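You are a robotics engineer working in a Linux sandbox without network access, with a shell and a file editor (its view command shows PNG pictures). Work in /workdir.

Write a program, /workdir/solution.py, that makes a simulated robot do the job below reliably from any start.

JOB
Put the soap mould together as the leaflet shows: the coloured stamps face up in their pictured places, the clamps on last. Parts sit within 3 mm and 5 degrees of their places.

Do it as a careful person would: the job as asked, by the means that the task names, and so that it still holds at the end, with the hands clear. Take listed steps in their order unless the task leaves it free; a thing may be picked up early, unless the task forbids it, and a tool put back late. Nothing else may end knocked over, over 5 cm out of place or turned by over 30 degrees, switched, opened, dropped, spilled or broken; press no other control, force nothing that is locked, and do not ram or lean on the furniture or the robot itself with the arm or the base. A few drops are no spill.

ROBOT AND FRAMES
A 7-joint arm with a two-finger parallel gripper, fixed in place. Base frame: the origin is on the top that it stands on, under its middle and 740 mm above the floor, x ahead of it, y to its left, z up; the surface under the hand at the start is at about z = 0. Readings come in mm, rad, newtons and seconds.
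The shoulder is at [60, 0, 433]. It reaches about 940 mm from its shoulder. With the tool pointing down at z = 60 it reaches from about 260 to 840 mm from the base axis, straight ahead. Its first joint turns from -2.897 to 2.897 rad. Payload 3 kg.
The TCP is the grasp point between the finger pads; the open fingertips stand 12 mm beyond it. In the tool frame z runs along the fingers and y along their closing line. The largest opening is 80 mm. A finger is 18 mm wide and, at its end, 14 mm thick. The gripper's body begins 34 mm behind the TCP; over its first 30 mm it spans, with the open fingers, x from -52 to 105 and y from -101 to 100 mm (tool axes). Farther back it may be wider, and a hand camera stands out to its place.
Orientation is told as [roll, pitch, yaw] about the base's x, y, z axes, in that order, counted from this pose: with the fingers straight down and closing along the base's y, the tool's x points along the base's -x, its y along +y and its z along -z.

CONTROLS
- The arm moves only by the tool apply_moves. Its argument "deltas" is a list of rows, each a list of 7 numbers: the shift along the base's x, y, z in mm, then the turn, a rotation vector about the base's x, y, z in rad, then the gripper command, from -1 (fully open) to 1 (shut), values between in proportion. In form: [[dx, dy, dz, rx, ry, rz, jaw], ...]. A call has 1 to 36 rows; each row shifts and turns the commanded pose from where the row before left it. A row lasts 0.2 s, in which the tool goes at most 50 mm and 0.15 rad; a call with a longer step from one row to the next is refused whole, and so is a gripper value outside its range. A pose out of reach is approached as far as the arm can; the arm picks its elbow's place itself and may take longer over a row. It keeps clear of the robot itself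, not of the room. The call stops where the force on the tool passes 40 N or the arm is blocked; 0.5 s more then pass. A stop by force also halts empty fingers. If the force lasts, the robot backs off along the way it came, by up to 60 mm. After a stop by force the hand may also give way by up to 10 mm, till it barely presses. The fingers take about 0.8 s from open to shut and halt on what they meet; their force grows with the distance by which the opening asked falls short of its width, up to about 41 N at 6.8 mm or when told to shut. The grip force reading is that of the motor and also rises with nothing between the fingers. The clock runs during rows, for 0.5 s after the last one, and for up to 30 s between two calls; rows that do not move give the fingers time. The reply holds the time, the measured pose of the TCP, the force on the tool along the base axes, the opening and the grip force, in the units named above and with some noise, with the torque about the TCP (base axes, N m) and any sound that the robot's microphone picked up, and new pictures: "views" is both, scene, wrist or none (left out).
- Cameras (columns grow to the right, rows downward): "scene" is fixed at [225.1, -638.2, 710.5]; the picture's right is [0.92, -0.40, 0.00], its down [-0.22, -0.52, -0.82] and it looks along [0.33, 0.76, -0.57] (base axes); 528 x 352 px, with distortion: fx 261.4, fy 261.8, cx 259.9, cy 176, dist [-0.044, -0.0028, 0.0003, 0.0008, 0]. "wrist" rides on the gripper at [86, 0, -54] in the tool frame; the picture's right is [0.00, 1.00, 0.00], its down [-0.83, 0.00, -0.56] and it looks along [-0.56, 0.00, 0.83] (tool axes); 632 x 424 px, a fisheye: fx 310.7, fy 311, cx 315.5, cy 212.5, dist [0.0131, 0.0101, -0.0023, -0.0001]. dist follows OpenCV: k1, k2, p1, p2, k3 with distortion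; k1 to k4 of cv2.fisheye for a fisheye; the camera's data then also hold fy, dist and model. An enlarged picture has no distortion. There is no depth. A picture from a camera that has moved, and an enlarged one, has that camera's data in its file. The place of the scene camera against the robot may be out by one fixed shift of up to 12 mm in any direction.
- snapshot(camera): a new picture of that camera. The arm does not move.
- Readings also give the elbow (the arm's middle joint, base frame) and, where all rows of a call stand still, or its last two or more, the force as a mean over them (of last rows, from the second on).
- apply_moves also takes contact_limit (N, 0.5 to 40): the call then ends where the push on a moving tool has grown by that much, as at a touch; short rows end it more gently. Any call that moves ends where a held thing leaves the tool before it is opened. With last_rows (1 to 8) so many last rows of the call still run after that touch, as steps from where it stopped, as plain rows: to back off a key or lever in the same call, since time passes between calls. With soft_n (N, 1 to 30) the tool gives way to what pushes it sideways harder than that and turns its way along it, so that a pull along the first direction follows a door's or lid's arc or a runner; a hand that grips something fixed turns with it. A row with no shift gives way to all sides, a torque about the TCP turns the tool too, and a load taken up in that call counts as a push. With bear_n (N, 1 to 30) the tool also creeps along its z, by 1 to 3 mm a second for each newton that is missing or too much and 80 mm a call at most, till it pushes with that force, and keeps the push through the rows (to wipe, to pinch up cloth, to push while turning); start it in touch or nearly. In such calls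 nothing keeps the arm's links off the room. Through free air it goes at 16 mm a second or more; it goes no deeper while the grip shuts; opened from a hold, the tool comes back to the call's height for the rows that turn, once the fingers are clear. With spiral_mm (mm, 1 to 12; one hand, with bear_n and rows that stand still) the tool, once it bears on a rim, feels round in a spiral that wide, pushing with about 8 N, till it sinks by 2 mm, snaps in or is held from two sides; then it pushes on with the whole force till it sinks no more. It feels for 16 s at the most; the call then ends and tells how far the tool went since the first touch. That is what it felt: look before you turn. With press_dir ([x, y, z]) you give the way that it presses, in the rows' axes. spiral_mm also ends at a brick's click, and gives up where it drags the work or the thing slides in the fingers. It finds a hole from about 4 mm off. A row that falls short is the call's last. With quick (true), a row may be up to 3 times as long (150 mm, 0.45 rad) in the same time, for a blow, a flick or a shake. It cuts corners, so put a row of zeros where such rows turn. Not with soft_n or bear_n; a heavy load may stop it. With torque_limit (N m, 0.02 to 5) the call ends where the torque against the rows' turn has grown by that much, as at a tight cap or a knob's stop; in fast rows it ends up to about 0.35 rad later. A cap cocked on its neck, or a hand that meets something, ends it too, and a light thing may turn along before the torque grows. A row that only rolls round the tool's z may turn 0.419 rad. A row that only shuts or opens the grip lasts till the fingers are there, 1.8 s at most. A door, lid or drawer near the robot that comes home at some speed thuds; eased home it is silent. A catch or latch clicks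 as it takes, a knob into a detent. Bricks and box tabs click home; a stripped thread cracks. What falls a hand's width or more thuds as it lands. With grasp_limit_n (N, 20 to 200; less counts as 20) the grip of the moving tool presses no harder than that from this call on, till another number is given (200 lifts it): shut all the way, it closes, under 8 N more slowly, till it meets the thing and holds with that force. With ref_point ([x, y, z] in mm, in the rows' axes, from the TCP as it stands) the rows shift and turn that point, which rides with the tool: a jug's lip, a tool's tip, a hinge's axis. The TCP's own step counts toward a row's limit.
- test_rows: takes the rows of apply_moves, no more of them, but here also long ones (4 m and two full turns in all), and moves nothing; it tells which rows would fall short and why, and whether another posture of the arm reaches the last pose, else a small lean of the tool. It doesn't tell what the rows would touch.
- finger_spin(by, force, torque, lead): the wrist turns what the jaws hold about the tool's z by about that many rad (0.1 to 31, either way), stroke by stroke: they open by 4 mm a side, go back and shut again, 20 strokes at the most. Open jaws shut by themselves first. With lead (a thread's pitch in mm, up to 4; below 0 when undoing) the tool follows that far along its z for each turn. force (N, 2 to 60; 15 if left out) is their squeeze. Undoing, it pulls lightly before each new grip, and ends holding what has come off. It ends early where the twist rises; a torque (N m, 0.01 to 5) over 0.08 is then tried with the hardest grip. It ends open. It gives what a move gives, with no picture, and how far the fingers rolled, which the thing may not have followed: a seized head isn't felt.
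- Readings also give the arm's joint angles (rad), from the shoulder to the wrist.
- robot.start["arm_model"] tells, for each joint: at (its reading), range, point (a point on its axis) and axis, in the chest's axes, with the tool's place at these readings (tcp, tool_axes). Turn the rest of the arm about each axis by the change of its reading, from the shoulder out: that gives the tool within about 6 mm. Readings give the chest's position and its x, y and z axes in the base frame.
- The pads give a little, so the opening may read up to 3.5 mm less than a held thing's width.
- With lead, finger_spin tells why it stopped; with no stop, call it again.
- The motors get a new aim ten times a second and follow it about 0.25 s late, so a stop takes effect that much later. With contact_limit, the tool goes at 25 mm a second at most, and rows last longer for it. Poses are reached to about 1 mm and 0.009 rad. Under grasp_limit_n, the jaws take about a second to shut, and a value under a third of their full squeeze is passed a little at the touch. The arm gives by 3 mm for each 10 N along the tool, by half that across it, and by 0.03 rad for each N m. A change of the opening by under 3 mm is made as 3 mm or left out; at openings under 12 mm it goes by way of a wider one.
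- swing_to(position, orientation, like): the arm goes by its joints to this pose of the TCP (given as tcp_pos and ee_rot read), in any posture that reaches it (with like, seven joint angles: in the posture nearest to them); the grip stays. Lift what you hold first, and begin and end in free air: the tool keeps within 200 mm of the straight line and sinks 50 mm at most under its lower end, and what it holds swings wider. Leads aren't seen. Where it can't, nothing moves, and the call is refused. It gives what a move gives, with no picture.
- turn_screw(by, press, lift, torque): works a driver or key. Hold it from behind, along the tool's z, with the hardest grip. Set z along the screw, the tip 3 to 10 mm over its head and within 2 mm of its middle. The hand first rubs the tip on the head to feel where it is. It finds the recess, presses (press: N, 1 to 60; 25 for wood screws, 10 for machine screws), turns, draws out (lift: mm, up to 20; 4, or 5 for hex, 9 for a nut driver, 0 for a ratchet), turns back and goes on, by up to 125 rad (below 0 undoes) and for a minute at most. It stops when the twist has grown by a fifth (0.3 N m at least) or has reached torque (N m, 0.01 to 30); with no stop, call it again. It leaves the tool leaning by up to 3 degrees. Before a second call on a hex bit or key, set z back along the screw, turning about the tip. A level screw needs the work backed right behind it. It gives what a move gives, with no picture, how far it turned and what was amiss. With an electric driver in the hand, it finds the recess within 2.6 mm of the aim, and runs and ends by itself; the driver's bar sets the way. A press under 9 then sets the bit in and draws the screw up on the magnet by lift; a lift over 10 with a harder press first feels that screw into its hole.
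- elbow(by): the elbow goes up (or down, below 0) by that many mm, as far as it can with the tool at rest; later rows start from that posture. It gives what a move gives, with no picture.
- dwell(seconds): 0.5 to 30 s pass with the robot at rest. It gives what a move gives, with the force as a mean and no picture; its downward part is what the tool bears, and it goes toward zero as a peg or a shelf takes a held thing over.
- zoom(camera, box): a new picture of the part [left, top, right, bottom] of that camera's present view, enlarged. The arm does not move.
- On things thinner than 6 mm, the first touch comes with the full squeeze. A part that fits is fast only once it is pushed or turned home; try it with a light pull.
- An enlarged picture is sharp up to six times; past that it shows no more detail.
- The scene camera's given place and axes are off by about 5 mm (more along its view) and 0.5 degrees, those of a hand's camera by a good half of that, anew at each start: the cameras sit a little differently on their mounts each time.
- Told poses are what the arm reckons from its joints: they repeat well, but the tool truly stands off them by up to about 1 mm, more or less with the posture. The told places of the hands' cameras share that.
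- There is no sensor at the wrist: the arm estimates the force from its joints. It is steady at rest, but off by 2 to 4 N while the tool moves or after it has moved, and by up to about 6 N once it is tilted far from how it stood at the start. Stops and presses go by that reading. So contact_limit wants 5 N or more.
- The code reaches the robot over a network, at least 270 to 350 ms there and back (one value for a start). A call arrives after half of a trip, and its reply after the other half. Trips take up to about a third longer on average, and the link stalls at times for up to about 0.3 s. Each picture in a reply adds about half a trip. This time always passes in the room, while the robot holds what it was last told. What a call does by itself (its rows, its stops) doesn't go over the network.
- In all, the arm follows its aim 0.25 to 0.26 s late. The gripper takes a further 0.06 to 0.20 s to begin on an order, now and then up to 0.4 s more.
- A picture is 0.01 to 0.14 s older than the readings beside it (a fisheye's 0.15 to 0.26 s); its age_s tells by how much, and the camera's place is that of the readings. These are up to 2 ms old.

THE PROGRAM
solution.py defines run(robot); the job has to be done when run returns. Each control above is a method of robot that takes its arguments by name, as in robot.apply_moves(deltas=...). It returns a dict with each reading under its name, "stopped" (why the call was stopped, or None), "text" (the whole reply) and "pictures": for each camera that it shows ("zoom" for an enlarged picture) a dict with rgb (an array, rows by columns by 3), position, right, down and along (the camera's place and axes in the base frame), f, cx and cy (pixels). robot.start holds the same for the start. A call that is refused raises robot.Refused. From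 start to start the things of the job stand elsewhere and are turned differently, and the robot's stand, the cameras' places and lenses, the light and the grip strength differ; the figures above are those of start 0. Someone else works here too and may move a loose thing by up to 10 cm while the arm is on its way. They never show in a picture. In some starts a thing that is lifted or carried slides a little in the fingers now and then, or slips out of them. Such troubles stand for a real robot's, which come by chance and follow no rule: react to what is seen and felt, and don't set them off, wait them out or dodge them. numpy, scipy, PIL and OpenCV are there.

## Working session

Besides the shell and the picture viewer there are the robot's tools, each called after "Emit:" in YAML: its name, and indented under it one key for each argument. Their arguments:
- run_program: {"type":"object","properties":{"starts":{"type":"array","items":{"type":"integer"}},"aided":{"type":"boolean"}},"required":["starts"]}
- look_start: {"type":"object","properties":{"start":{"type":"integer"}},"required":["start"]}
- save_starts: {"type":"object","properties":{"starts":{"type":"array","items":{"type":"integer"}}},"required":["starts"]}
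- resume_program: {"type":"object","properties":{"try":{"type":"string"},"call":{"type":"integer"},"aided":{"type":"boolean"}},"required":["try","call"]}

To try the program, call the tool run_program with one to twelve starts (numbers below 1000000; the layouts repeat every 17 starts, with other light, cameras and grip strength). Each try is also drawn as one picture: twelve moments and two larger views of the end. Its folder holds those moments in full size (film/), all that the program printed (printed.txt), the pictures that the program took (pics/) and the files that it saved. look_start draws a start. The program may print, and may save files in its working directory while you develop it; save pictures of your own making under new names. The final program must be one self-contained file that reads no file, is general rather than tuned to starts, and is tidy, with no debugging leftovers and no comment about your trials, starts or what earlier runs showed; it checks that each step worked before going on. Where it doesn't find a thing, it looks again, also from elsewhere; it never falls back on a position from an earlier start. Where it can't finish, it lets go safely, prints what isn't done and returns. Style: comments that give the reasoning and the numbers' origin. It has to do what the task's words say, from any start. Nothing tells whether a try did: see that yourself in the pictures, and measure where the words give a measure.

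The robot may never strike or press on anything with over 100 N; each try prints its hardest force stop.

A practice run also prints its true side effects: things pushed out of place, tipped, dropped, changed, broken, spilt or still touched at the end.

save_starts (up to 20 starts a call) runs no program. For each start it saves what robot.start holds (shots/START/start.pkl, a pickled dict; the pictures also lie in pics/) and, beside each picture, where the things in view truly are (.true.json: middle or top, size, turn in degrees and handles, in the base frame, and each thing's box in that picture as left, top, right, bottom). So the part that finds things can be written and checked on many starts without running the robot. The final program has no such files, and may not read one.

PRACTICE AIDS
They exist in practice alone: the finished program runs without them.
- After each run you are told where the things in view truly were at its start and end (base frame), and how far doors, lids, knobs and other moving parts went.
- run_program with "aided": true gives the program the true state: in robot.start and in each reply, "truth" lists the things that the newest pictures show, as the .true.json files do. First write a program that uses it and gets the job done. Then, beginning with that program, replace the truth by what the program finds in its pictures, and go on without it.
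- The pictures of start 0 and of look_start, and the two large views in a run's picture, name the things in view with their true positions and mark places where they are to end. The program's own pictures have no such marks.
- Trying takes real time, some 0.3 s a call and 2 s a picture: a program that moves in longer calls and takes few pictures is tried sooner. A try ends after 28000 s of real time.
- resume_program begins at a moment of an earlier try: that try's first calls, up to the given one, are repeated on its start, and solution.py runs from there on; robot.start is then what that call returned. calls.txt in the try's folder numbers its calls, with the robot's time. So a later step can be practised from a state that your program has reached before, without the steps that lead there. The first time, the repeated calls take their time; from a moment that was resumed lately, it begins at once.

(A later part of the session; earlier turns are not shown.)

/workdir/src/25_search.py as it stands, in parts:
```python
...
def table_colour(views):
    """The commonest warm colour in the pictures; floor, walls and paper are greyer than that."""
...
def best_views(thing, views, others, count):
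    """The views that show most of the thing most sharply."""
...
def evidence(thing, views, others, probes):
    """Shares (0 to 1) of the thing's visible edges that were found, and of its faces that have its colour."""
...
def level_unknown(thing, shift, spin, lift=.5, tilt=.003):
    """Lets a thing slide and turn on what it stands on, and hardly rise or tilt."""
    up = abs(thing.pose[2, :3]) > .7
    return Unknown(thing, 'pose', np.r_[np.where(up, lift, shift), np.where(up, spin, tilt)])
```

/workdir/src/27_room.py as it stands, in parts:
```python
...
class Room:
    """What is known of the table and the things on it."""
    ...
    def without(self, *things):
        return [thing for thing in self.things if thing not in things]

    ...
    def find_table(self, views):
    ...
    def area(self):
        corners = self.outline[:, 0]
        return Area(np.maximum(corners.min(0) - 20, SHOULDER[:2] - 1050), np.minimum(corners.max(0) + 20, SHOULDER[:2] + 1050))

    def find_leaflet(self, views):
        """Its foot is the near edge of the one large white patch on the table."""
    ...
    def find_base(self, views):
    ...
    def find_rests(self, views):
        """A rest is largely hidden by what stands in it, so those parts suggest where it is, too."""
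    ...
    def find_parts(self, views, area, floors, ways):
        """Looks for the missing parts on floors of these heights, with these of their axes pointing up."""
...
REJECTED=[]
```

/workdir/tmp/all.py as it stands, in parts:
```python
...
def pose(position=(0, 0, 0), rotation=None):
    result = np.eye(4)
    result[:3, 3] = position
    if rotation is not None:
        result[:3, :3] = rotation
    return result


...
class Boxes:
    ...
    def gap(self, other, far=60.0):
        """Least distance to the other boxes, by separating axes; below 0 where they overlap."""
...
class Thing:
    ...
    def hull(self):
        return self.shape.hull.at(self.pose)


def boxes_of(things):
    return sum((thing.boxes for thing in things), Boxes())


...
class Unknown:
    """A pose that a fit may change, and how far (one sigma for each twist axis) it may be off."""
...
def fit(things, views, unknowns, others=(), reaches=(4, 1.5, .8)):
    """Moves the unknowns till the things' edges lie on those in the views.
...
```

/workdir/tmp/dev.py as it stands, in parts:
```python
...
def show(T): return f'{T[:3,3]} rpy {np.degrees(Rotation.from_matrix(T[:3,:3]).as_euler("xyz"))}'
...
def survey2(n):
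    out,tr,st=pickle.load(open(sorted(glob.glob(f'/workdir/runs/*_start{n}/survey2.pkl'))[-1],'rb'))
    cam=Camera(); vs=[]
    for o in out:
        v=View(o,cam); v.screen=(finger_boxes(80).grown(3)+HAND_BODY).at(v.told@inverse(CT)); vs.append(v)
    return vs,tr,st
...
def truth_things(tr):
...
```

Emit:
run_program:
  starts: [35,37,39,41,42,44,46,47,50]
  aided: true

```text
start 35: the program ran to its end; ended at 59 s after 31 calls; force stops 0; side effects: none; picture: runs/015_start35/film.png
truly, at the start (base frame, mm): pink soap stamp middle [335.0, 84.0, 6.0], turned 74.0 degrees; orange soap stamp middle [303.0, 143.0, 6.0], turned -88.0 degrees; yellow soap stamp middle [357.0, 209.0, 6.0], turned -176.0 degrees; green soap stamp middle [455.0, -45.0, 6.0], turned 92.0 degrees; purple soap stamp middle [582.0, 17.0, 6.0], turned 147.0 degrees; blue soap stamp middle [221.0, -32.0, 6.0], turned 38.0 degrees; dark mould clamp middle [102.0, 721.0, 14.0], turned -113.0 degrees; dark mould clamp middle [324.0, 718.0, 20.0], turned -83.0 degrees; long divider middle [371.0, 724.0, 29.0], turned -83.0 degrees; mould side middle [419.0, 730.0, 33.0], turned -83.0 degrees; mould side middle [466.0, 736.0, 33.0], turned 97.0 degrees; short divider middle [416.0, 127.0, 29.0], turned -93.0 degrees; short divider middle [458.0, 125.0, 29.0], turned -93.0 degrees; mould end middle [477.0, 330.0, 23.0], turned 117.0 degrees; mould end middle [661.0, 84.0, 23.0], turned -104.0 degrees; soap mould base middle [284.0, 400.0, 12.0], turned -90.0 degrees
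truly, at the end (base frame, mm): pink soap stamp middle [335.0, 84.0, 6.0], turned 74.0 degrees; orange soap stamp middle [303.0, 143.0, 6.0], turned -88.0 degrees; yellow soap stamp middle [357.0, 209.0, 6.0], turned -176.0 degrees; green soap stamp middle [455.0, -45.0, 6.0], turned 92.0 degrees; purple soap stamp middle [582.0, 17.0, 6.0], turned 147.0 degrees; blue soap stamp middle [221.0, -32.0, 6.0], turned 38.0 degrees; dark mould clamp middle [102.0, 721.0, 14.0], turned -113.0 degrees; dark mould clamp middle [324.0, 718.0, 20.0], turned -83.0 degrees; long divider middle [371.0, 724.0, 29.0], turned -83.0 degrees; mould side middle [419.0, 730.0, 33.0], turned -83.0 degrees; mould side middle [466.0, 736.0, 33.0], turned 97.0 degrees; short divider middle [416.0, 127.0, 29.0], turned -93.0 degrees; short divider middle [458.0, 125.0, 29.0], turned -93.0 degrees; mould end middle [477.0, 330.0, 23.0], turned 117.0 degrees; mould end middle [661.0, 84.0, 23.0], turned -104.0 degrees; soap mould base middle [284.0, 400.0, 12.0], turned -90.0 degrees

start 37: the program ran to its end; ended at 60 s after 31 calls; force stops 0; side effects: none; picture: runs/015_start37/film.png
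truly, at the start (base frame, mm): pink soap stamp middle [257.0, -184.0, 6.0], turned -4.0 degrees; orange soap stamp middle [175.0, 43.0, 6.0], turned 176.0 degrees; yellow soap stamp middle [177.0, -99.0, 6.0], turned 85.0 degrees; green soap stamp middle [371.0, -175.0, 6.0], turned -42.0 degrees; purple soap stamp middle [581.0, 16.0, 6.0], turned 99.0 degrees; blue soap stamp middle [270.0, -64.0, 6.0], turned -78.0 degrees; dark mould clamp middle [-6.0, 369.0, 14.0], turned -1.0 degrees; dark mould clamp middle [248.0, 567.0, 20.0], turned -90.0 degrees; long divider middle [296.0, 567.0, 29.0], turned -90.0 degrees; mould side middle [344.0, 566.0, 33.0], turned -90.0 degrees; mould side middle [392.0, 566.0, 33.0], turned 90.0 degrees; short divider middle [350.0, -35.0, 29.0], turned -90.0 degrees; short divider middle [392.0, -35.0, 29.0], turned -90.0 degrees; mould end middle [454.0, 236.0, 23.0], turned -69.0 degrees; mould end middle [549.0, -125.0, 6.0], turned -2.0 degrees; slotted rest middle [413.0, -35.0, 10.0], turned -90.0 degrees
truly, at the end (base frame, mm): pink soap stamp middle [257.0, -184.0, 6.0], turned -4.0 degrees; orange soap stamp middle [175.0, 43.0, 6.0], turned 176.0 degrees; yellow soap stamp middle [177.0, -99.0, 6.0], turned 85.0 degrees; green soap stamp middle [371.0, -175.0, 6.0], turned -42.0 degrees; purple soap stamp middle [581.0, 16.0, 6.0], turned 99.0 degrees; blue soap stamp middle [270.0, -64.0, 6.0], turned -78.0 degrees; dark mould clamp middle [-6.0, 369.0, 14.0], turned -1.0 degrees; dark mould clamp middle [248.0, 567.0, 20.0], turned -90.0 degrees; long divider middle [296.0, 567.0, 29.0], turned -90.0 degrees; mould side middle [344.0, 566.0, 33.0], turned -90.0 degrees; mould side middle [392.0, 566.0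, 33.0], turned 90.0 degrees; short divider middle [350.0, -35.0, 29.0], turned -90.0 degrees; short divider middle [392.0, -35.0, 29.0], turned -90.0 degrees; mould end middle [454.0, 236.0, 23.0], turned -69.0 degrees; mould end middle [549.0, -125.0, 6.0], turned -2.0 degrees; soap mould base middle [234.0, 250.0, 12.0], turned -90.0 degrees

start 39: the program ran to its end; ended at 58 s after 31 calls; force stops 0; side effects: none; picture: runs/015_start39/film.png
truly, at the start (base frame, mm): pink soap stamp middle [265.0, -424.0, 6.0], turned 17.0 degrees; orange soap stamp middle [238.0, -209.0, 6.0], turned 148.0 degrees; yellow soap stamp middle [173.0, -264.0, 6.0], turned -128.0 degrees; green soap stamp middle [19.0, -277.0, 6.0], turned -66.0 degrees; purple soap stamp middle [199.0, -74.0, 6.0], turned -129.0 degrees; blue soap stamp middle [158.0, -132.0, 6.0], turned -112.0 degrees; dark mould clamp middle [467.0, 374.0, 14.0], turned 94.0 degrees; dark mould clamp middle [527.0, -164.0, 14.0], turned -118.0 degrees; long divider middle [666.0, 191.0, 29.0], turned -108.0 degrees; mould side middle [712.0, 176.0, 33.0], turned -108.0 degrees; mould side middle [757.0, 162.0, 33.0], turned 72.0 degrees; short divider middle [294.0, -272.0, 29.0], turned -135.0 degrees; short divider middle [323.0, -302.0, 29.0], turned -135.0 degrees; mould end middle [353.0, -332.0, 29.0], turned -135.0 degrees; mould end middle [465.0, -466.0, 23.0], turned -155.0 degrees; leaflet middle [683.0, -238.0, 133.0], turned -131.0 degrees
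truly, at the end (base frame, mm): pink soap stamp middle [265.0, -424.0, 6.0], turned 17.0 degrees; orange soap stamp middle [238.0, -209.0, 6.0], turned 148.0 degrees; yellow soap stamp middle [173.0, -264.0, 6.0], turned -128.0 degrees; green soap stamp middle [19.0, -277.0, 6.0], turned -66.0 degrees; purple soap stamp middle [199.0, -74.0, 6.0], turned -129.0 degrees; blue soap stamp middle [158.0, -132.0, 6.0], turned -112.0 degrees; dark mould clamp middle [467.0, 374.0, 14.0], turned 94.0 degrees; dark mould clamp middle [527.0, -164.0, 14.0], turned -118.0 degrees; long divider middle [666.0, 191.0, 29.0], turned -108.0 degrees; mould side middle [712.0, 176.0, 33.0], turned -108.0 degrees; mould side middle [757.0, 162.0, 33.0], turned 72.0 degrees; short divider middle [294.0, -272.0, 29.0], turned -135.0 degrees; short divider middle [323.0, -302.0, 29.0], turned -135.0 degrees; mould end middle [353.0, -332.0, 29.0], turned -135.0 degrees; mould end middle [465.0, -466.0, 23.0], turned -155.0 degrees; soap mould base middle [413.0, 11.0, 12.0], turned -135.0 degrees

start 41: the program ran to its end; ended at 59 s after 31 calls; force stops 0; side effects: none; picture: runs/015_start41/film.png
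truly, at the start (base frame, mm): pink soap stamp middle [479.0, -85.0, 6.0], turned -18.0 degrees; orange soap stamp middle [212.0, -21.0, 6.0], turned -129.0 degrees; yellow soap stamp middle [68.0, -163.0, 6.0], turned -56.0 degrees; green soap stamp middle [229.0, -346.0, 6.0], turned -6.0 degrees; purple soap stamp middle [558.0, -51.0, 6.0], turned 59.0 degrees; blue soap stamp middle [181.0, -71.0, 6.0], turned -134.0 degrees; dark mould clamp middle [440.0, 329.0, 14.0], turned 57.0 degrees; dark mould clamp middle [654.0, 281.0, 20.0], turned -150.0 degrees; long divider middle [678.0, 239.0, 29.0], turned -150.0 degrees; mould side middle [702.0, 197.0, 33.0], turned -150.0 degrees; mould side middle [725.0, 156.0, 33.0], turned 30.0 degrees; short divider middle [307.0, -169.0, 29.0], turned -132.0 degrees; short divider middle [338.0, -197.0, 29.0], turned -132.0 degrees; mould end middle [369.0, -226.0, 29.0], turned -132.0 degrees; mould end middle [481.0, -352.0, 23.0], turned -14.0 degrees; slotted rest middle [353.0, -212.0, 10.0], turned -132.0 degrees
truly, at the end (base frame, mm): pink soap stamp middle [479.0, -85.0, 6.0], turned -18.0 degrees; orange soap stamp middle [212.0, -21.0, 6.0], turned -129.0 degrees; yellow soap stamp middle [68.0, -163.0, 6.0], turned -56.0 degrees; green soap stamp middle [229.0, -346.0, 6.0], turned -6.0 degrees; purple soap stamp middle [558.0, -51.0, 6.0], turned 59.0 degrees; blue soap stamp middle [181.0, -71.0, 6.0], turned -134.0 degrees; dark mould clamp middle [440.0, 329.0, 14.0], turned 57.0 degrees; dark mould clamp middle [654.0, 281.0, 20.0], turned -150.0 degrees; long divider middle [678.0, 239.0, 29.0], turned -150.0 degrees; mould side middle [702.0, 197.0, 33.0], turned -150.0 degrees; mould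 side middle [725.0, 156.0, 33.0], turned 30.0 degrees; short divider middle [307.0, -169.0, 29.0], turned -132.0 degrees; short divider middle [338.0, -197.0, 29.0], turned -132.0 degrees; mould end middle [369.0, -226.0, 29.0], turned -132.0 degrees; mould end middle [481.0, -352.0, 23.0], turned -14.0 degrees; soap mould base middle [413.0, 82.0, 12.0], turned -135.0 degrees

start 42: the program ran to its end; ended at 60 s after 31 calls; force stops 0; side effects: none; picture: runs/015_start42/film.png
truly, at the start (base frame, mm): pink soap stamp middle [176.0, -506.0, 6.0], turned 72.0 degrees; orange soap stamp middle [437.0, -212.0, 6.0], turned -55.0 degrees; yellow soap stamp middle [135.0, -216.0, 6.0], turned -146.0 degrees; green soap stamp middle [23.0, -290.0, 6.0], turned 88.0 degrees; purple soap stamp middle [379.0, -300.0, 6.0], turned -19.0 degrees; blue soap stamp middle [246.0, -236.0, 6.0], turned 40.0 degrees; dark mould clamp middle [507.0, 327.0, 14.0], turned 9.0 degrees; dark mould clamp middle [623.0, 189.0, 19.0], turned 57.0 degrees; long divider middle [631.0, 113.0, 29.0], turned -122.0 degrees; mould side middle [671.0, 87.0, 33.0], turned -122.0 degrees; mould side middle [712.0, 61.0, 33.0], turned 58.0 degrees; short divider middle [223.0, -343.0, 29.0], turned -135.0 degrees; short divider middle [253.0, -373.0, 29.0], turned -135.0 degrees; mould end middle [410.0, -529.0, 23.0], turned -111.0 degrees; mould end middle [312.0, -432.0, 29.0], turned -135.0 degrees; soap mould base middle [343.0, -60.0, 12.0], turned -135.0 degrees
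truly, at the end (base frame, mm): pink soap stamp middle [176.0, -506.0, 6.0], turned 72.0 degrees; orange soap stamp middle [437.0, -212.0, 6.0], turned -55.0 degrees; yellow soap stamp middle [135.0, -216.0, 6.0], turned -146.0 degrees; green soap stamp middle [23.0, -290.0, 6.0], turned 88.0 degrees; purple soap stamp middle [379.0, -300.0, 6.0], turned -19.0 degrees; blue soap stamp middle [246.0, -236.0, 6.0], turned 40.0 degrees; dark mould clamp middle [507.0, 327.0, 14.0], turned 9.0 degrees; dark mould clamp middle [623.0, 189.0, 19.0], turned 57.0 degrees; long divider middle [631.0, 113.0, 29.0], turned -122.0 degrees; mould side middle [671.0, 87.0, 33.0], turned -122.0 degrees; mould side middle [712.0, 61.0, 33.0], turned 58.0 degrees; short divider middle [223.0, -343.0, 29.0], turned -135.0 degrees; short divider middle [253.0, -373.0, 29.0], turned -135.0 degrees; mould end middle [410.0, -529.0, 23.0], turned -111.0 degrees; mould end middle [312.0, -432.0, 29.0], turned -135.0 degrees; soap mould base middle [343.0, -60.0, 12.0], turned -135.0 degrees

start 44: the program ran to its end; ended at 58 s after 31 calls; force stops 0; side effects: none; picture: runs/015_start44/film.png
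truly, at the start (base frame, mm): pink soap stamp middle [320.0, -188.0, 6.0], turned -108.0 degrees; orange soap stamp middle [198.0, -108.0, 6.0], turned -82.0 degrees; yellow soap stamp middle [500.0, -347.0, 6.0], turned 164.0 degrees; green soap stamp middle [110.0, -261.0, 6.0], turned -54.0 degrees; purple soap stamp middle [440.0, 223.0, 6.0], turned 76.0 degrees; blue soap stamp middle [213.0, -222.0, 6.0], turned -86.0 degrees; dark mould clamp middle [123.0, 445.0, 14.0], turned -87.0 degrees; dark mould clamp middle [509.0, 267.0, 14.0], turned 95.0 degrees; long divider middle [353.0, 441.0, 29.0], turned -84.0 degrees; mould side middle [401.0, 446.0, 33.0], turned -84.0 degrees; mould side middle [448.0, 452.0, 33.0], turned 96.0 degrees; short divider middle [406.0, -182.0, 29.0], turned -90.0 degrees; short divider middle [448.0, -182.0, 29.0], turned -90.0 degrees; mould end middle [314.0, -399.0, 23.0], turned 143.0 degrees; mould end middle [472.0, 18.0, 23.0], turned -62.0 degrees; leaflet middle [653.0, 131.0, 133.0], turned -90.0 degrees
truly, at the end (base frame, mm): pink soap stamp middle [320.0, -188.0, 6.0], turned -108.0 degrees; orange soap stamp middle [198.0, -108.0, 6.0], turned -82.0 degrees; yellow soap stamp middle [500.0, -347.0, 6.0], turned 164.0 degrees; green soap stamp middle [110.0, -261.0, 6.0], turned -54.0 degrees; purple soap stamp middle [440.0, 223.0, 6.0], turned 76.0 degrees; blue soap stamp middle [213.0, -222.0, 6.0], turned -86.0 degrees; dark mould clamp middle [123.0, 445.0, 14.0], turned -87.0 degrees; dark mould clamp middle [509.0, 267.0, 14.0], turned 95.0 degrees; long divider middle [353.0, 441.0, 29.0], turned -84.0 degrees; mould side middle [401.0, 446.0, 33.0], turned -84.0 degrees; mould side middle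 [448.0, 452.0, 33.0], turned 96.0 degrees; short divider middle [406.0, -182.0, 29.0], turned -90.0 degrees; short divider middle [448.0, -182.0, 29.0], turned -90.0 degrees; mould end middle [314.0, -399.0, 23.0], turned 143.0 degrees; mould end middle [472.0, 18.0, 23.0], turned -62.0 degrees; soap mould base middle [285.0, 100.0, 12.0], turned -90.0 degrees

start 46: the program ran to its end; ended at 59 s after 31 calls; force stops 0; side effects: none; picture: runs/015_start46/film.png
truly, at the start (base frame, mm): pink soap stamp middle [324.0, -33.0, 6.0], turned 42.0 degrees; orange soap stamp middle [168.0, -215.0, 6.0], turned -57.0 degrees; yellow soap stamp middle [433.0, -421.0, 6.0], turned 117.0 degrees; green soap stamp middle [310.0, -368.0, 6.0], turned 12.0 degrees; purple soap stamp middle [571.0, -81.0, 6.0], turned -63.0 degrees; blue soap stamp middle [228.0, 49.0, 6.0], turned -135.0 degrees; dark mould clamp middle [748.0, 401.0, 20.0], turned 43.0 degrees; dark mould clamp middle [739.0, 329.0, 20.0], turned -138.0 degrees; long divider middle [772.0, 293.0, 29.0], turned -138.0 degrees; mould side middle [804.0, 258.0, 33.0], turned -138.0 degrees; mould side middle [836.0, 222.0, 33.0], turned 42.0 degrees; short divider middle [376.0, -184.0, 29.0], turned -147.0 degrees; short divider middle [398.0, -219.0, 29.0], turned -147.0 degrees; mould end middle [421.0, -254.0, 29.0], turned -147.0 degrees; mould end middle [444.0, -290.0, 29.0], turned -147.0 degrees; slotted rest middle [410.0, -237.0, 10.0], turned -147.0 degrees
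truly, at the end (base frame, mm): pink soap stamp middle [324.0, -33.0, 6.0], turned 42.0 degrees; orange soap stamp middle [168.0, -215.0, 6.0], turned -57.0 degrees; yellow soap stamp middle [433.0, -421.0, 6.0], turned 117.0 degrees; green soap stamp middle [310.0, -368.0, 6.0], turned 12.0 degrees; purple soap stamp middle [571.0, -81.0, 6.0], turned -63.0 degrees; blue soap stamp middle [228.0, 49.0, 6.0], turned -135.0 degrees; dark mould clamp middle [748.0, 401.0, 20.0], turned 43.0 degrees; dark mould clamp middle [739.0, 329.0, 20.0], turned -138.0 degrees; long divider middle [772.0, 293.0, 29.0], turned -138.0 degrees; mould side middle [804.0, 258.0, 33.0], turned -138.0 degrees; mould side middle [836.0, 222.0, 33.0], turned 42.0 degrees; short divider middle [376.0, -184.0, 29.0], turned -147.0 degrees; short divider middle [398.0, -219.0, 29.0], turned -147.0 degrees; mould end middle [421.0, -254.0, 29.0], turned -147.0 degrees; mould end middle [444.0, -290.0, 29.0], turned -147.0 degrees; soap mould base middle [484.0, 82.0, 12.0], turned -135.0 degrees

start 47: the program ran to its end; ended at 62 s after 31 calls; force stops 0; side effects: none; picture: runs/015_start47/film.png
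truly, at the start (base frame, mm): pink soap stamp middle [261.0, -51.0, 6.0], turned 9.0 degrees; orange soap stamp middle [358.0, -139.0, 6.0], turned -129.0 degrees; yellow soap stamp middle [495.0, -344.0, 6.0], turned 38.0 degrees; green soap stamp middle [97.0, -300.0, 6.0], turned 79.0 degrees; purple soap stamp middle [388.0, -334.0, 6.0], turned -55.0 degrees; blue soap stamp middle [113.0, -197.0, 6.0], turned 14.0 degrees; dark mould clamp middle [696.0, 100.0, 14.0], turned -65.0 degrees; dark mould clamp middle [750.0, -337.0, 14.0], turned -170.0 degrees; long divider middle [903.0, -147.0, 29.0], turned 165.0 degrees; mould side middle [890.0, -194.0, 33.0], turned 165.0 degrees; mould side middle [877.0, -240.0, 33.0], turned -15.0 degrees; short divider middle [252.0, -243.0, 29.0], turned 178.0 degrees; short divider middle [250.0, -285.0, 29.0], turned 178.0 degrees; mould end middle [249.0, -327.0, 29.0], turned 178.0 degrees; mould end middle [208.0, -494.0, 23.0], turned -137.0 degrees; slotted rest middle [249.0, -306.0, 10.0], turned 178.0 degrees
truly, at the end (base frame, mm): pink soap stamp middle [261.0, -51.0, 6.0], turned 9.0 degrees; orange soap stamp middle [358.0, -139.0, 6.0], turned -129.0 degrees; yellow soap stamp middle [495.0, -344.0, 6.0], turned 38.0 degrees; green soap stamp middle [97.0, -300.0, 6.0], turned 79.0 degrees; purple soap stamp middle [388.0, -334.0, 6.0], turned -55.0 degrees; blue soap stamp middle [113.0, -197.0, 6.0], turned 14.0 degrees; dark mould clamp middle [696.0, 100.0, 14.0], turned -65.0 degrees; dark mould clamp middle [750.0, -337.0, 14.0], turned -170.0 degrees; long divider middle [903.0, -147.0, 29.0], turned 165.0 degrees; mould side middle [890.0, -194.0, 33.0], turned 165.0 degrees; mould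 side middle [877.0, -240.0, 33.0], turned -15.0 degrees; short divider middle [252.0, -243.0, 29.0], turned 178.0 degrees; short divider middle [250.0, -285.0, 29.0], turned 178.0 degrees; mould end middle [249.0, -327.0, 29.0], turned 178.0 degrees; mould end middle [208.0, -494.0, 23.0], turned -137.0 degrees; soap mould base middle [550.0, -135.0, 12.0], turned 180.0 degrees

start 50: the program ran to its end; ended at 54 s after 31 calls; force stops 0; side effects: none; picture: runs/015_start50/film.png
truly, at the start (base frame, mm): pink soap stamp middle [256.0, -15.0, 6.0], turned -97.0 degrees; orange soap stamp middle [165.0, 66.0, 6.0], turned -80.0 degrees; yellow soap stamp middle [455.0, 178.0, 6.0], turned 114.0 degrees; green soap stamp middle [260.0, -182.0, 6.0], turned -95.0 degrees; purple soap stamp middle [474.0, 305.0, 6.0], turned -161.0 degrees; blue soap stamp middle [326.0, 42.0, 6.0], turned -96.0 degrees; dark mould clamp middle [268.0, 614.0, 20.0], turned -81.0 degrees; dark mould clamp middle [315.0, 622.0, 20.0], turned -81.0 degrees; long divider middle [362.0, 629.0, 29.0], turned -81.0 degrees; mould side middle [410.0, 637.0, 33.0], turned -81.0 degrees; mould side middle [457.0, 645.0, 33.0], turned 99.0 degrees; short divider middle [400.0, 15.0, 29.0], turned -90.0 degrees; short divider middle [442.0, 15.0, 29.0], turned -90.0 degrees; mould end middle [484.0, 15.0, 29.0], turned -90.0 degrees; mould end middle [645.0, 13.0, 23.0], turned 50.0 degrees; slotted rest middle [463.0, 15.0, 10.0], turned -90.0 degrees
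truly, at the end (base frame, mm): pink soap stamp middle [256.0, -15.0, 6.0], turned -97.0 degrees; orange soap stamp middle [165.0, 66.0, 6.0], turned -80.0 degrees; yellow soap stamp middle [455.0, 178.0, 6.0], turned 114.0 degrees; green soap stamp middle [260.0, -182.0, 6.0], turned -95.0 degrees; purple soap stamp middle [474.0, 305.0, 6.0], turned -161.0 degrees; blue soap stamp middle [326.0, 42.0, 6.0], turned -96.0 degrees; dark mould clamp middle [268.0, 614.0, 20.0], turned -81.0 degrees; dark mould clamp middle [315.0, 622.0, 20.0], turned -81.0 degrees; long divider middle [362.0, 629.0, 29.0], turned -81.0 degrees; mould side middle [410.0, 637.0, 33.0], turned -81.0 degrees; mould side middle [457.0, 645.0, 33.0], turned 99.0 degrees; short divider middle [400.0, 15.0, 29.0], turned -90.0 degrees; short divider middle [442.0, 15.0, 29.0], turned -90.0 degrees; mould end middle [484.0, 15.0, 29.0], turned -90.0 degrees; mould end middle [645.0, 13.0, 23.0], turned 50.0 degrees; soap mould base middle [285.0, 300.0, 12.0], turned -90.0 degrees
```

```bash
cd /workdir
cat > tmp/det.py <<'E'
exec(open('/workdir/tmp/dev.py').read())
def err(t,th):
    c=[o for o in th if o.kind==t.kind and o.colour==t.colour]
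    if not c: return 999,0
    o=min(c,key=lambda o:np.linalg.norm(o.pose[:3,3]-t.pose[:3,3]))
    return float(np.linalg.norm(o.pose[:3,3]-t.pose[:3,3])),float(np.degrees(np.arccos(min(1,abs(o.pose[:3,0]@t.pose[:3,0]) if t.kind not in('base','long rest','short rest','leaflet') else o.pose[:3,0]@t.pose[:3,0]))))
def rr(s): return tuple(round(float(x),2) for x in s)
for n in map(int,sys.argv[1:]):
    vs,tr,st=survey2(n); th=truth_things(tr); t0=time.time(); REJECTED.clear()
    cam=vs[0].camera; cam.table=table_colour(vs[:11])
    R=Room(); R.find_table(vs[:11]); R.find_leaflet(vs[:11]); b=R.find_base(vs[:11]); e0=err(b,th)
    ch=vs[11:]+best_views(b,vs[:11],R.things,3)
    pr=fit([b],ch,[level_unknown(b,5,.02,1),Unknown(cam,'offset',[2,2,2,.006,.006,.006])]+[Unknown(v,'error',[.3,.3,.3,.0007,.0007,.0007]) for v in ch],R.without(b),(6,3,1.5,1))
    t1=time.time()
    R.find_parts(vs,R.area(),[3],[2]); t2=time.time(); R.find_rests(vs); t3=time.time()
    if R.missing: R.find_parts(vs,R.area(),[0],[1])
    E=[(t.name,*err(t,th),getattr(t,'score',(1,1))) for t in R.things]
    print(n%17,f'{t1-t0:.0f} {t2-t1:.0f} {t3-t2:.0f}s',rr(e0),rr(evidence(b,ch,[],pr)),show(cam.offset),len(R.things),'missing',R.missing,'\n   bad',[(e[0],round(e[1]),round(e[2]),rr(e[3])) for e in E if e[1]>3 or e[2]>2.5],
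      '\n   low',[(e[0],rr(e[3])) for e in sorted(E,key=lambda e:np.prod(e[3]))[:2]],'false',[(t.name,rr(t.score)) for t in sorted(REJECTED,key=lambda t:-np.prod(t.score)) if err(t,th)[0]>15 and t.hull.gap(boxes_of(R.things))>-4][:2],flush=True)
E
cat > tmp/par.sh <<'E'
#!/bin/bash
# par.sh script args... : runs half of the args in each of two processes
export OMP_NUM_THREADS=1 OPENBLAS_NUM_THREADS=1
s=$1; shift; a=("$@"); h=$(( (${#a[@]}+1)/2 ))
python3 $s "${a[@]:0:$h}" > /workdir/tmp/o1.txt 2>&1 &
python3 $s "${a[@]:$h}" > /workdir/tmp/o2.txt 2>&1; wait; cat /workdir/tmp/o1.txt /workdir/tmp/o2.txt
E
chmod +x tmp/par.sh; tmp/par.sh tmp/det.py 35 37 39 41 42 44 46 47 50
```

```text
1 2 3 1s (7.82, 0.42) (0.64, 0.92) [2.01 2.85 2.02] rpy [-0.07  0.    0.11] 19 missing [] 
   bad [('leaflet', 11, 0, (1.0, 1.0)), ('base', 4, 0, (1.0, 1.0)), ('orange stamp', 5, 0, (0.76, 0.94)), ('yellow stamp', 4, 1, (0.76, 0.92)), ('purple stamp', 4, 0, (0.76, 0.92)), ('green stamp', 3, 0, (0.78, 0.88)), ('end', 5, 1, (0.63, 0.78)), ('short divider', 11, 0, (0.56, 0.75)), ('clamp', 5, 0, (0.63, 0.62)), ('end', 7, 1, (0.52, 0.73)), ('clamp', 4, 1, (0.59, 0.61)), ('long divider', 5, 1, (0.43, 0.67)), ('side', 3, 0, (0.52, 0.53)), ('side', 4, 1, (0.38, 0.58)), ('long rest', 999, 0, (1.0, 1.0)), ('short rest', 3, 0, (1.0, 1.0))] 
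   low [('side', (0.38, 0.58)), ('short divider', (0.37, 0.67))] false [('short divider', (0.36, 0.6)), ('long divider', (0.33, 0.62))]
3 2 3 1s (1.86, 0.27) (0.62, 0.91) [ 1.16 -0.53 -4.29] rpy [-0.21 -0.01 -0.02] 19 missing [] 
   bad [('leaflet', 5, 1, (1.0, 1.0)), ('green stamp', 4, 1, (0.81, 0.85)), ('clamp', 3, 1, (0.68, 0.57)), ('short divider', 3, 0, (0.42, 0.82)), ('long divider', 6, 2, (0.49, 0.66)), ('long rest', 1, 180, (1.0, 1.0))] 
   low [('side', (0.41, 0.67)), ('long divider', (0.49, 0.66))] false [('short divider', (0.19, 0.6))]
5 2 4 1s (1.88, 0.15) (0.64, 0.91) [0.62 2.23 1.97] rpy [ 0.31 -0.3  -0.35] 16 missing [('short divider', None), ('short divider', None)] 
   bad [('leaflet', 7, 0, (1.0, 1.0)), ('end', 4, 1, (0.47, 0.76)), ('long divider', 7, 0, (0.46, 0.71)), ('end', 5, 1, (0.45, 0.68)), ('long rest', 1, 180, (1.0, 1.0))] 
   low [('side', (0.23, 0.57)), ('end', (0.45, 0.68))] false [('short divider', (0.12, 0.6))]
7 2 3 1s (5.83, 0.05) (0.55, 0.92) [ 2.44  0.28 -0.94] rpy [-0.13 -0.06  0.36] 17 missing [('side', None)] 
   bad [('leaflet', 5, 1, (1.0, 1.0)), ('base', 5, 0, (1.0, 1.0)), ('orange stamp', 4, 1, (0.64, 0.81)), ('pink stamp', 4, 0, (0.56, 0.87)), ('short divider', 3, 1, (0.57, 0.73)), ('clamp', 5, 1, (0.46, 0.68)), ('side', 13, 1, (0.46, 0.68)), ('end', 589, 19, (0.53, 0.57)), ('clamp', 16, 1, (0.42, 0.59)), ('long divider', 648, 15, (0.24, 0.56)), ('short divider', 345, 4, (0.28, 0.79))] 
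   low [('long divider', (0.24, 0.56)), ('short divider', (0.28, 0.79))] false [('side', (0.08, 0.27)), ('side', (0.03, 0.22))]
8 2 3 0s (2.89, 0.3) (0.65, 0.86) [ 1.32 -1.48 -2.95] rpy [ 0.22 -0.38 -0.13] 15 missing [('long divider', None), ('short divider', None), ('short divider', None)] 
   bad [('clamp', 8, 2, (0.51, 0.64)), ('long rest', 1, 180, (1.0, 1.0))] 
   low [('side', (0.41, 0.66)), ('clamp', (0.51, 0.64))] false [('long divider', (0.14, 0.58)), ('short divider', (0.14, 0.59))]
10 2 3 1s (8.58, 0.07) (0.45, 0.79) [-0.68 -4.34 -1.77] rpy [-0.56  0.2   0.35] 17 missing [('side', None)] 
   bad [('leaflet', 8, 1, (1.0, 1.0)), ('base', 8, 0, (1.0, 1.0)), ('yellow stamp', 9, 1, (0.71, 0.75)), ('pink stamp', 7, 1, (0.57, 0.86)), ('green stamp', 9, 3, (0.61, 0.81)), ('blue stamp', 13, 0, (0.54, 0.85)), ('orange stamp', 9, 1, (0.44, 0.67)), ('clamp', 6, 0, (0.47, 0.56)), ('end', 8, 1, (0.4, 0.56)), ('purple stamp', 6, 1, (0.32, 0.64)), ('short divider', 485, 89, (0.34, 0.59)), ('end', 394, 22, (0.42, 0.47)), ('long divider', 1087, 85, (0.33, 0.59)), ('short divider', 11, 1, (0.38, 0.49)), ('clamp', 7, 0, (0.33, 0.52)), ('side', 14, 1, (0.27, 0.44)), ('short rest', 2, 180, (1.0, 1.0))] 
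   low [('side', (0.27, 0.44)), ('clamp', (0.33, 0.52))] false [('long divider', (0.25, 0.49)), ('clamp', (0.22, 0.34))]
12 2 3 0s (6.18, 0.24) (0.54, 0.88) [-2.06  0.03 -2.01] rpy [-0.23  0.17 -0.03] 18 missing [] 
   bad [('leaflet', 8, 0, (1.0, 1.0)), ('base', 4, 0, (1.0, 1.0)), ('orange stamp', 5, 1, (0.78, 0.85)), ('green stamp', 4, 0, (0.73, 0.84)), ('yellow stamp', 4, 1, (0.77, 0.76)), ('short divider', 4, 0, (0.55, 0.73)), ('blue stamp', 3, 1, (0.48, 0.8)), ('purple stamp', 4, 1, (0.51, 0.72)), ('pink stamp', 4, 0, (0.43, 0.84)), ('end', 4, 0, (0.45, 0.72)), ('side', 3, 1, (0.39, 0.56)), ('end', 3, 0, (0.38, 0.58)), ('clamp', 14, 2, (0.31, 0.55)), ('clamp', 12, 1, (0.32, 0.52)), ('side', 7, 2, (0.26, 0.53)), ('short rest', 4, 0, (1.0, 1.0)), ('long divider', 560, 8, (0.33, 0.74)), ('short divider', 346, 60, (0.34, 0.53))] 
   low [('side', (0.26, 0.53)), ('clamp', (0.32, 0.52))] false [('short divider', (0.19, 0.78)), ('long divider', (0.26, 0.52))]
13 2 3 1s (6.66, 0.48) (0.53, 0.9) [-0.81  1.81  2.95] rpy [ 0.25 -0.21 -0.44] 19 missing [] 
   bad [('leaflet', 6, 1, (1.0, 1.0)), ('base', 3, 0, (1.0, 1.0)), ('green stamp', 5, 0, (0.64, 0.88)), ('pink stamp', 5, 0, (0.64, 0.82)), ('clamp', 3, 1, (0.72, 0.64)), ('blue stamp', 4, 0, (0.51, 0.83)), ('orange stamp', 14, 1, (0.43, 0.88)), ('short divider', 5, 0, (0.48, 0.77)), ('end', 4, 1, (0.48, 0.76)), ('end', 3, 0, (0.47, 0.74)), ('purple stamp', 12, 2, (0.41, 0.82)), ('yellow stamp', 5, 1, (0.44, 0.75)), ('side', 5, 0, (0.46, 0.61)), ('long divider', 661, 13, (0.39, 0.66)), ('short divider', 15, 0, (0.39, 0.53)), ('long rest', 999, 0, (1.0, 1.0)), ('short rest', 3, 0, (1.0, 1.0))] 
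   low [('side', (0.35, 0.57)), ('short divider', (0.39, 0.53))] false [('short divider', (0.15, 0.56))]
16 2 3 1s (5.53, 0.3) (0.53, 0.89) [-2.17  1.65 -1.53] rpy [-0.01  0.07 -0.59] 17 missing [] 
   bad [('leaflet', 6, 1, (1.0, 1.0)), ('base', 5, 0, (1.0, 1.0)), ('blue stamp', 6, 1, (0.75, 0.91)), ('green stamp', 5, 2, (0.73, 0.8)), ('pink stamp', 5, 1, (0.57, 0.83)), ('orange stamp', 6, 2, (0.51, 0.81)), ('purple stamp', 5, 1, (0.47, 0.72)), ('clamp', 9, 1, (0.52, 0.6)), ('end', 4, 0, (0.35, 0.54)), ('side', 7, 1, (0.36, 0.49)), ('short divider', 607, 6, (0.32, 0.53)), ('clamp', 9, 2, (0.27, 0.57)), ('side', 4, 1, (0.27, 0.51)), ('long divider', 572, 9, (0.23, 0.66))] 
   low [('side', (0.27, 0.51)), ('clamp', (0.27, 0.57))] false [('short divider', (0.16, 0.59))]
```

```bash
cd /workdir; ls -la . src tmp; cat build.sh; wc -l src/*
```

```text
.:
total 96
drwxr-xr-x  8 agent agent  4096 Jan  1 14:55 .
drwxr-xr-x 22 root  root   4096 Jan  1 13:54 ..
-rwxr-xr-x  1 agent agent   223 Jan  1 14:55 build.sh
drwxr-xr-x  2 agent agent  4096 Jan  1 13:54 pics
drwxr-xr-x 40 agent agent  4096 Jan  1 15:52 runs
drwxr-xr-x 19 agent agent  4096 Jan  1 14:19 shots
-rw-r--r--  1 agent agent 50682 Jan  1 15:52 solution.py
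drwxr-xr-x  2 agent agent  4096 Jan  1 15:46 src
drwxr-xr-x  3 agent agent  4096 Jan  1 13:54 start0
drwxr-xr-x  2 agent agent  4096 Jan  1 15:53 tmp

src:
total 76
drwxr-xr-x 2 agent agent  4096 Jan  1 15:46 .
drwxr-xr-x 8 agent agent  4096 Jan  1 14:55 ..
-rw-r--r-- 1 agent agent   404 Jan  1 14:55 00_head.py
-rw-r--r-- 1 agent agent  8435 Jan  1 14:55 10_geometry.py
-rw-r--r-- 1 agent agent  4874 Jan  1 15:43 15_parts.py
-rw-r--r-- 1 agent agent 12231 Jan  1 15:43 20_vision.py
-rw-r--r-- 1 agent agent  8425 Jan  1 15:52 25_search.py
-rw-r--r-- 1 agent agent  8853 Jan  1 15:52 27_room.py
-rw-r--r-- 1 agent agent  6155 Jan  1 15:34 30_arm.py

tmp:
total 10396
drwxr-xr-x 2 agent agent    4096 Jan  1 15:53 .
drwxr-xr-x 8 agent agent    4096 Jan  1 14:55 ..
-rw-r--r-- 1 agent agent 1297630 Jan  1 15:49 a.png
-rw-r--r-- 1 agent agent   49377 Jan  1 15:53 all.py
-rw-r--r-- 1 agent agent 3329870 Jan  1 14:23 b.png
-rw-r--r-- 1 agent agent     440 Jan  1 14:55 cal8.pkl
-rw-r--r-- 1 agent agent    1156 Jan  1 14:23 cam.py
-rw-r--r-- 1 agent agent    1678 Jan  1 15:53 det.py
-rw-r--r-- 1 agent agent    5366 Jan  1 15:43 dev.py
-rw-r--r-- 1 agent agent    1305 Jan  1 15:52 job.py
-rw-r--r-- 1 agent agent     678 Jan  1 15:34 lf.py
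-rw-r--r-- 1 agent agent    1538 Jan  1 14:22 lib0.py
-rw-r--r-- 1 agent agent     797 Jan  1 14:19 list.py
-rw-r--r-- 1 agent agent   16872 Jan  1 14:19 list.txt
-rw-r--r-- 1 agent agent     730 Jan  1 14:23 mont.py
-rw-r--r-- 1 agent agent     905 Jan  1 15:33 mos.py
-rw-r--r-- 1 agent agent    2589 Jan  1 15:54 o1.txt
-rw-r--r-- 1 agent agent    3160 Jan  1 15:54 o2.txt
-rwxr-xr-x 1 agent agent     337 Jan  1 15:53 par.sh
-rw-r--r-- 1 agent agent 2067215 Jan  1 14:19 sc0.png
-rw-r--r-- 1 agent agent 2060695 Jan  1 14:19 sc1.png
-rw-r--r-- 1 agent agent 1728566 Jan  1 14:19 sc2.png
-rw-r--r-- 1 agent agent     212 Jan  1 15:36 sv.py
-rw-r--r-- 1 agent agent    1404 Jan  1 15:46 t1.py
-rw-r--r-- 1 agent agent     326 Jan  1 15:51 t2.py
#!/bin/sh
# concatenates the sources; an optional argument replaces the job module (for experiments)
cd /workdir
if [ -n "$1" ]; then cat $(ls src/*.py | grep -v 90_) "$1" > solution.py; else cat src/*.py > solution.py; fi
   16 src/00_head.py
  205 src/10_geometry.py
  106 src/15_parts.py
  227 src/20_vision.py
  152 src/25_search.py
  163 src/27_room.py
  131 src/30_arm.py
 1000 total
```

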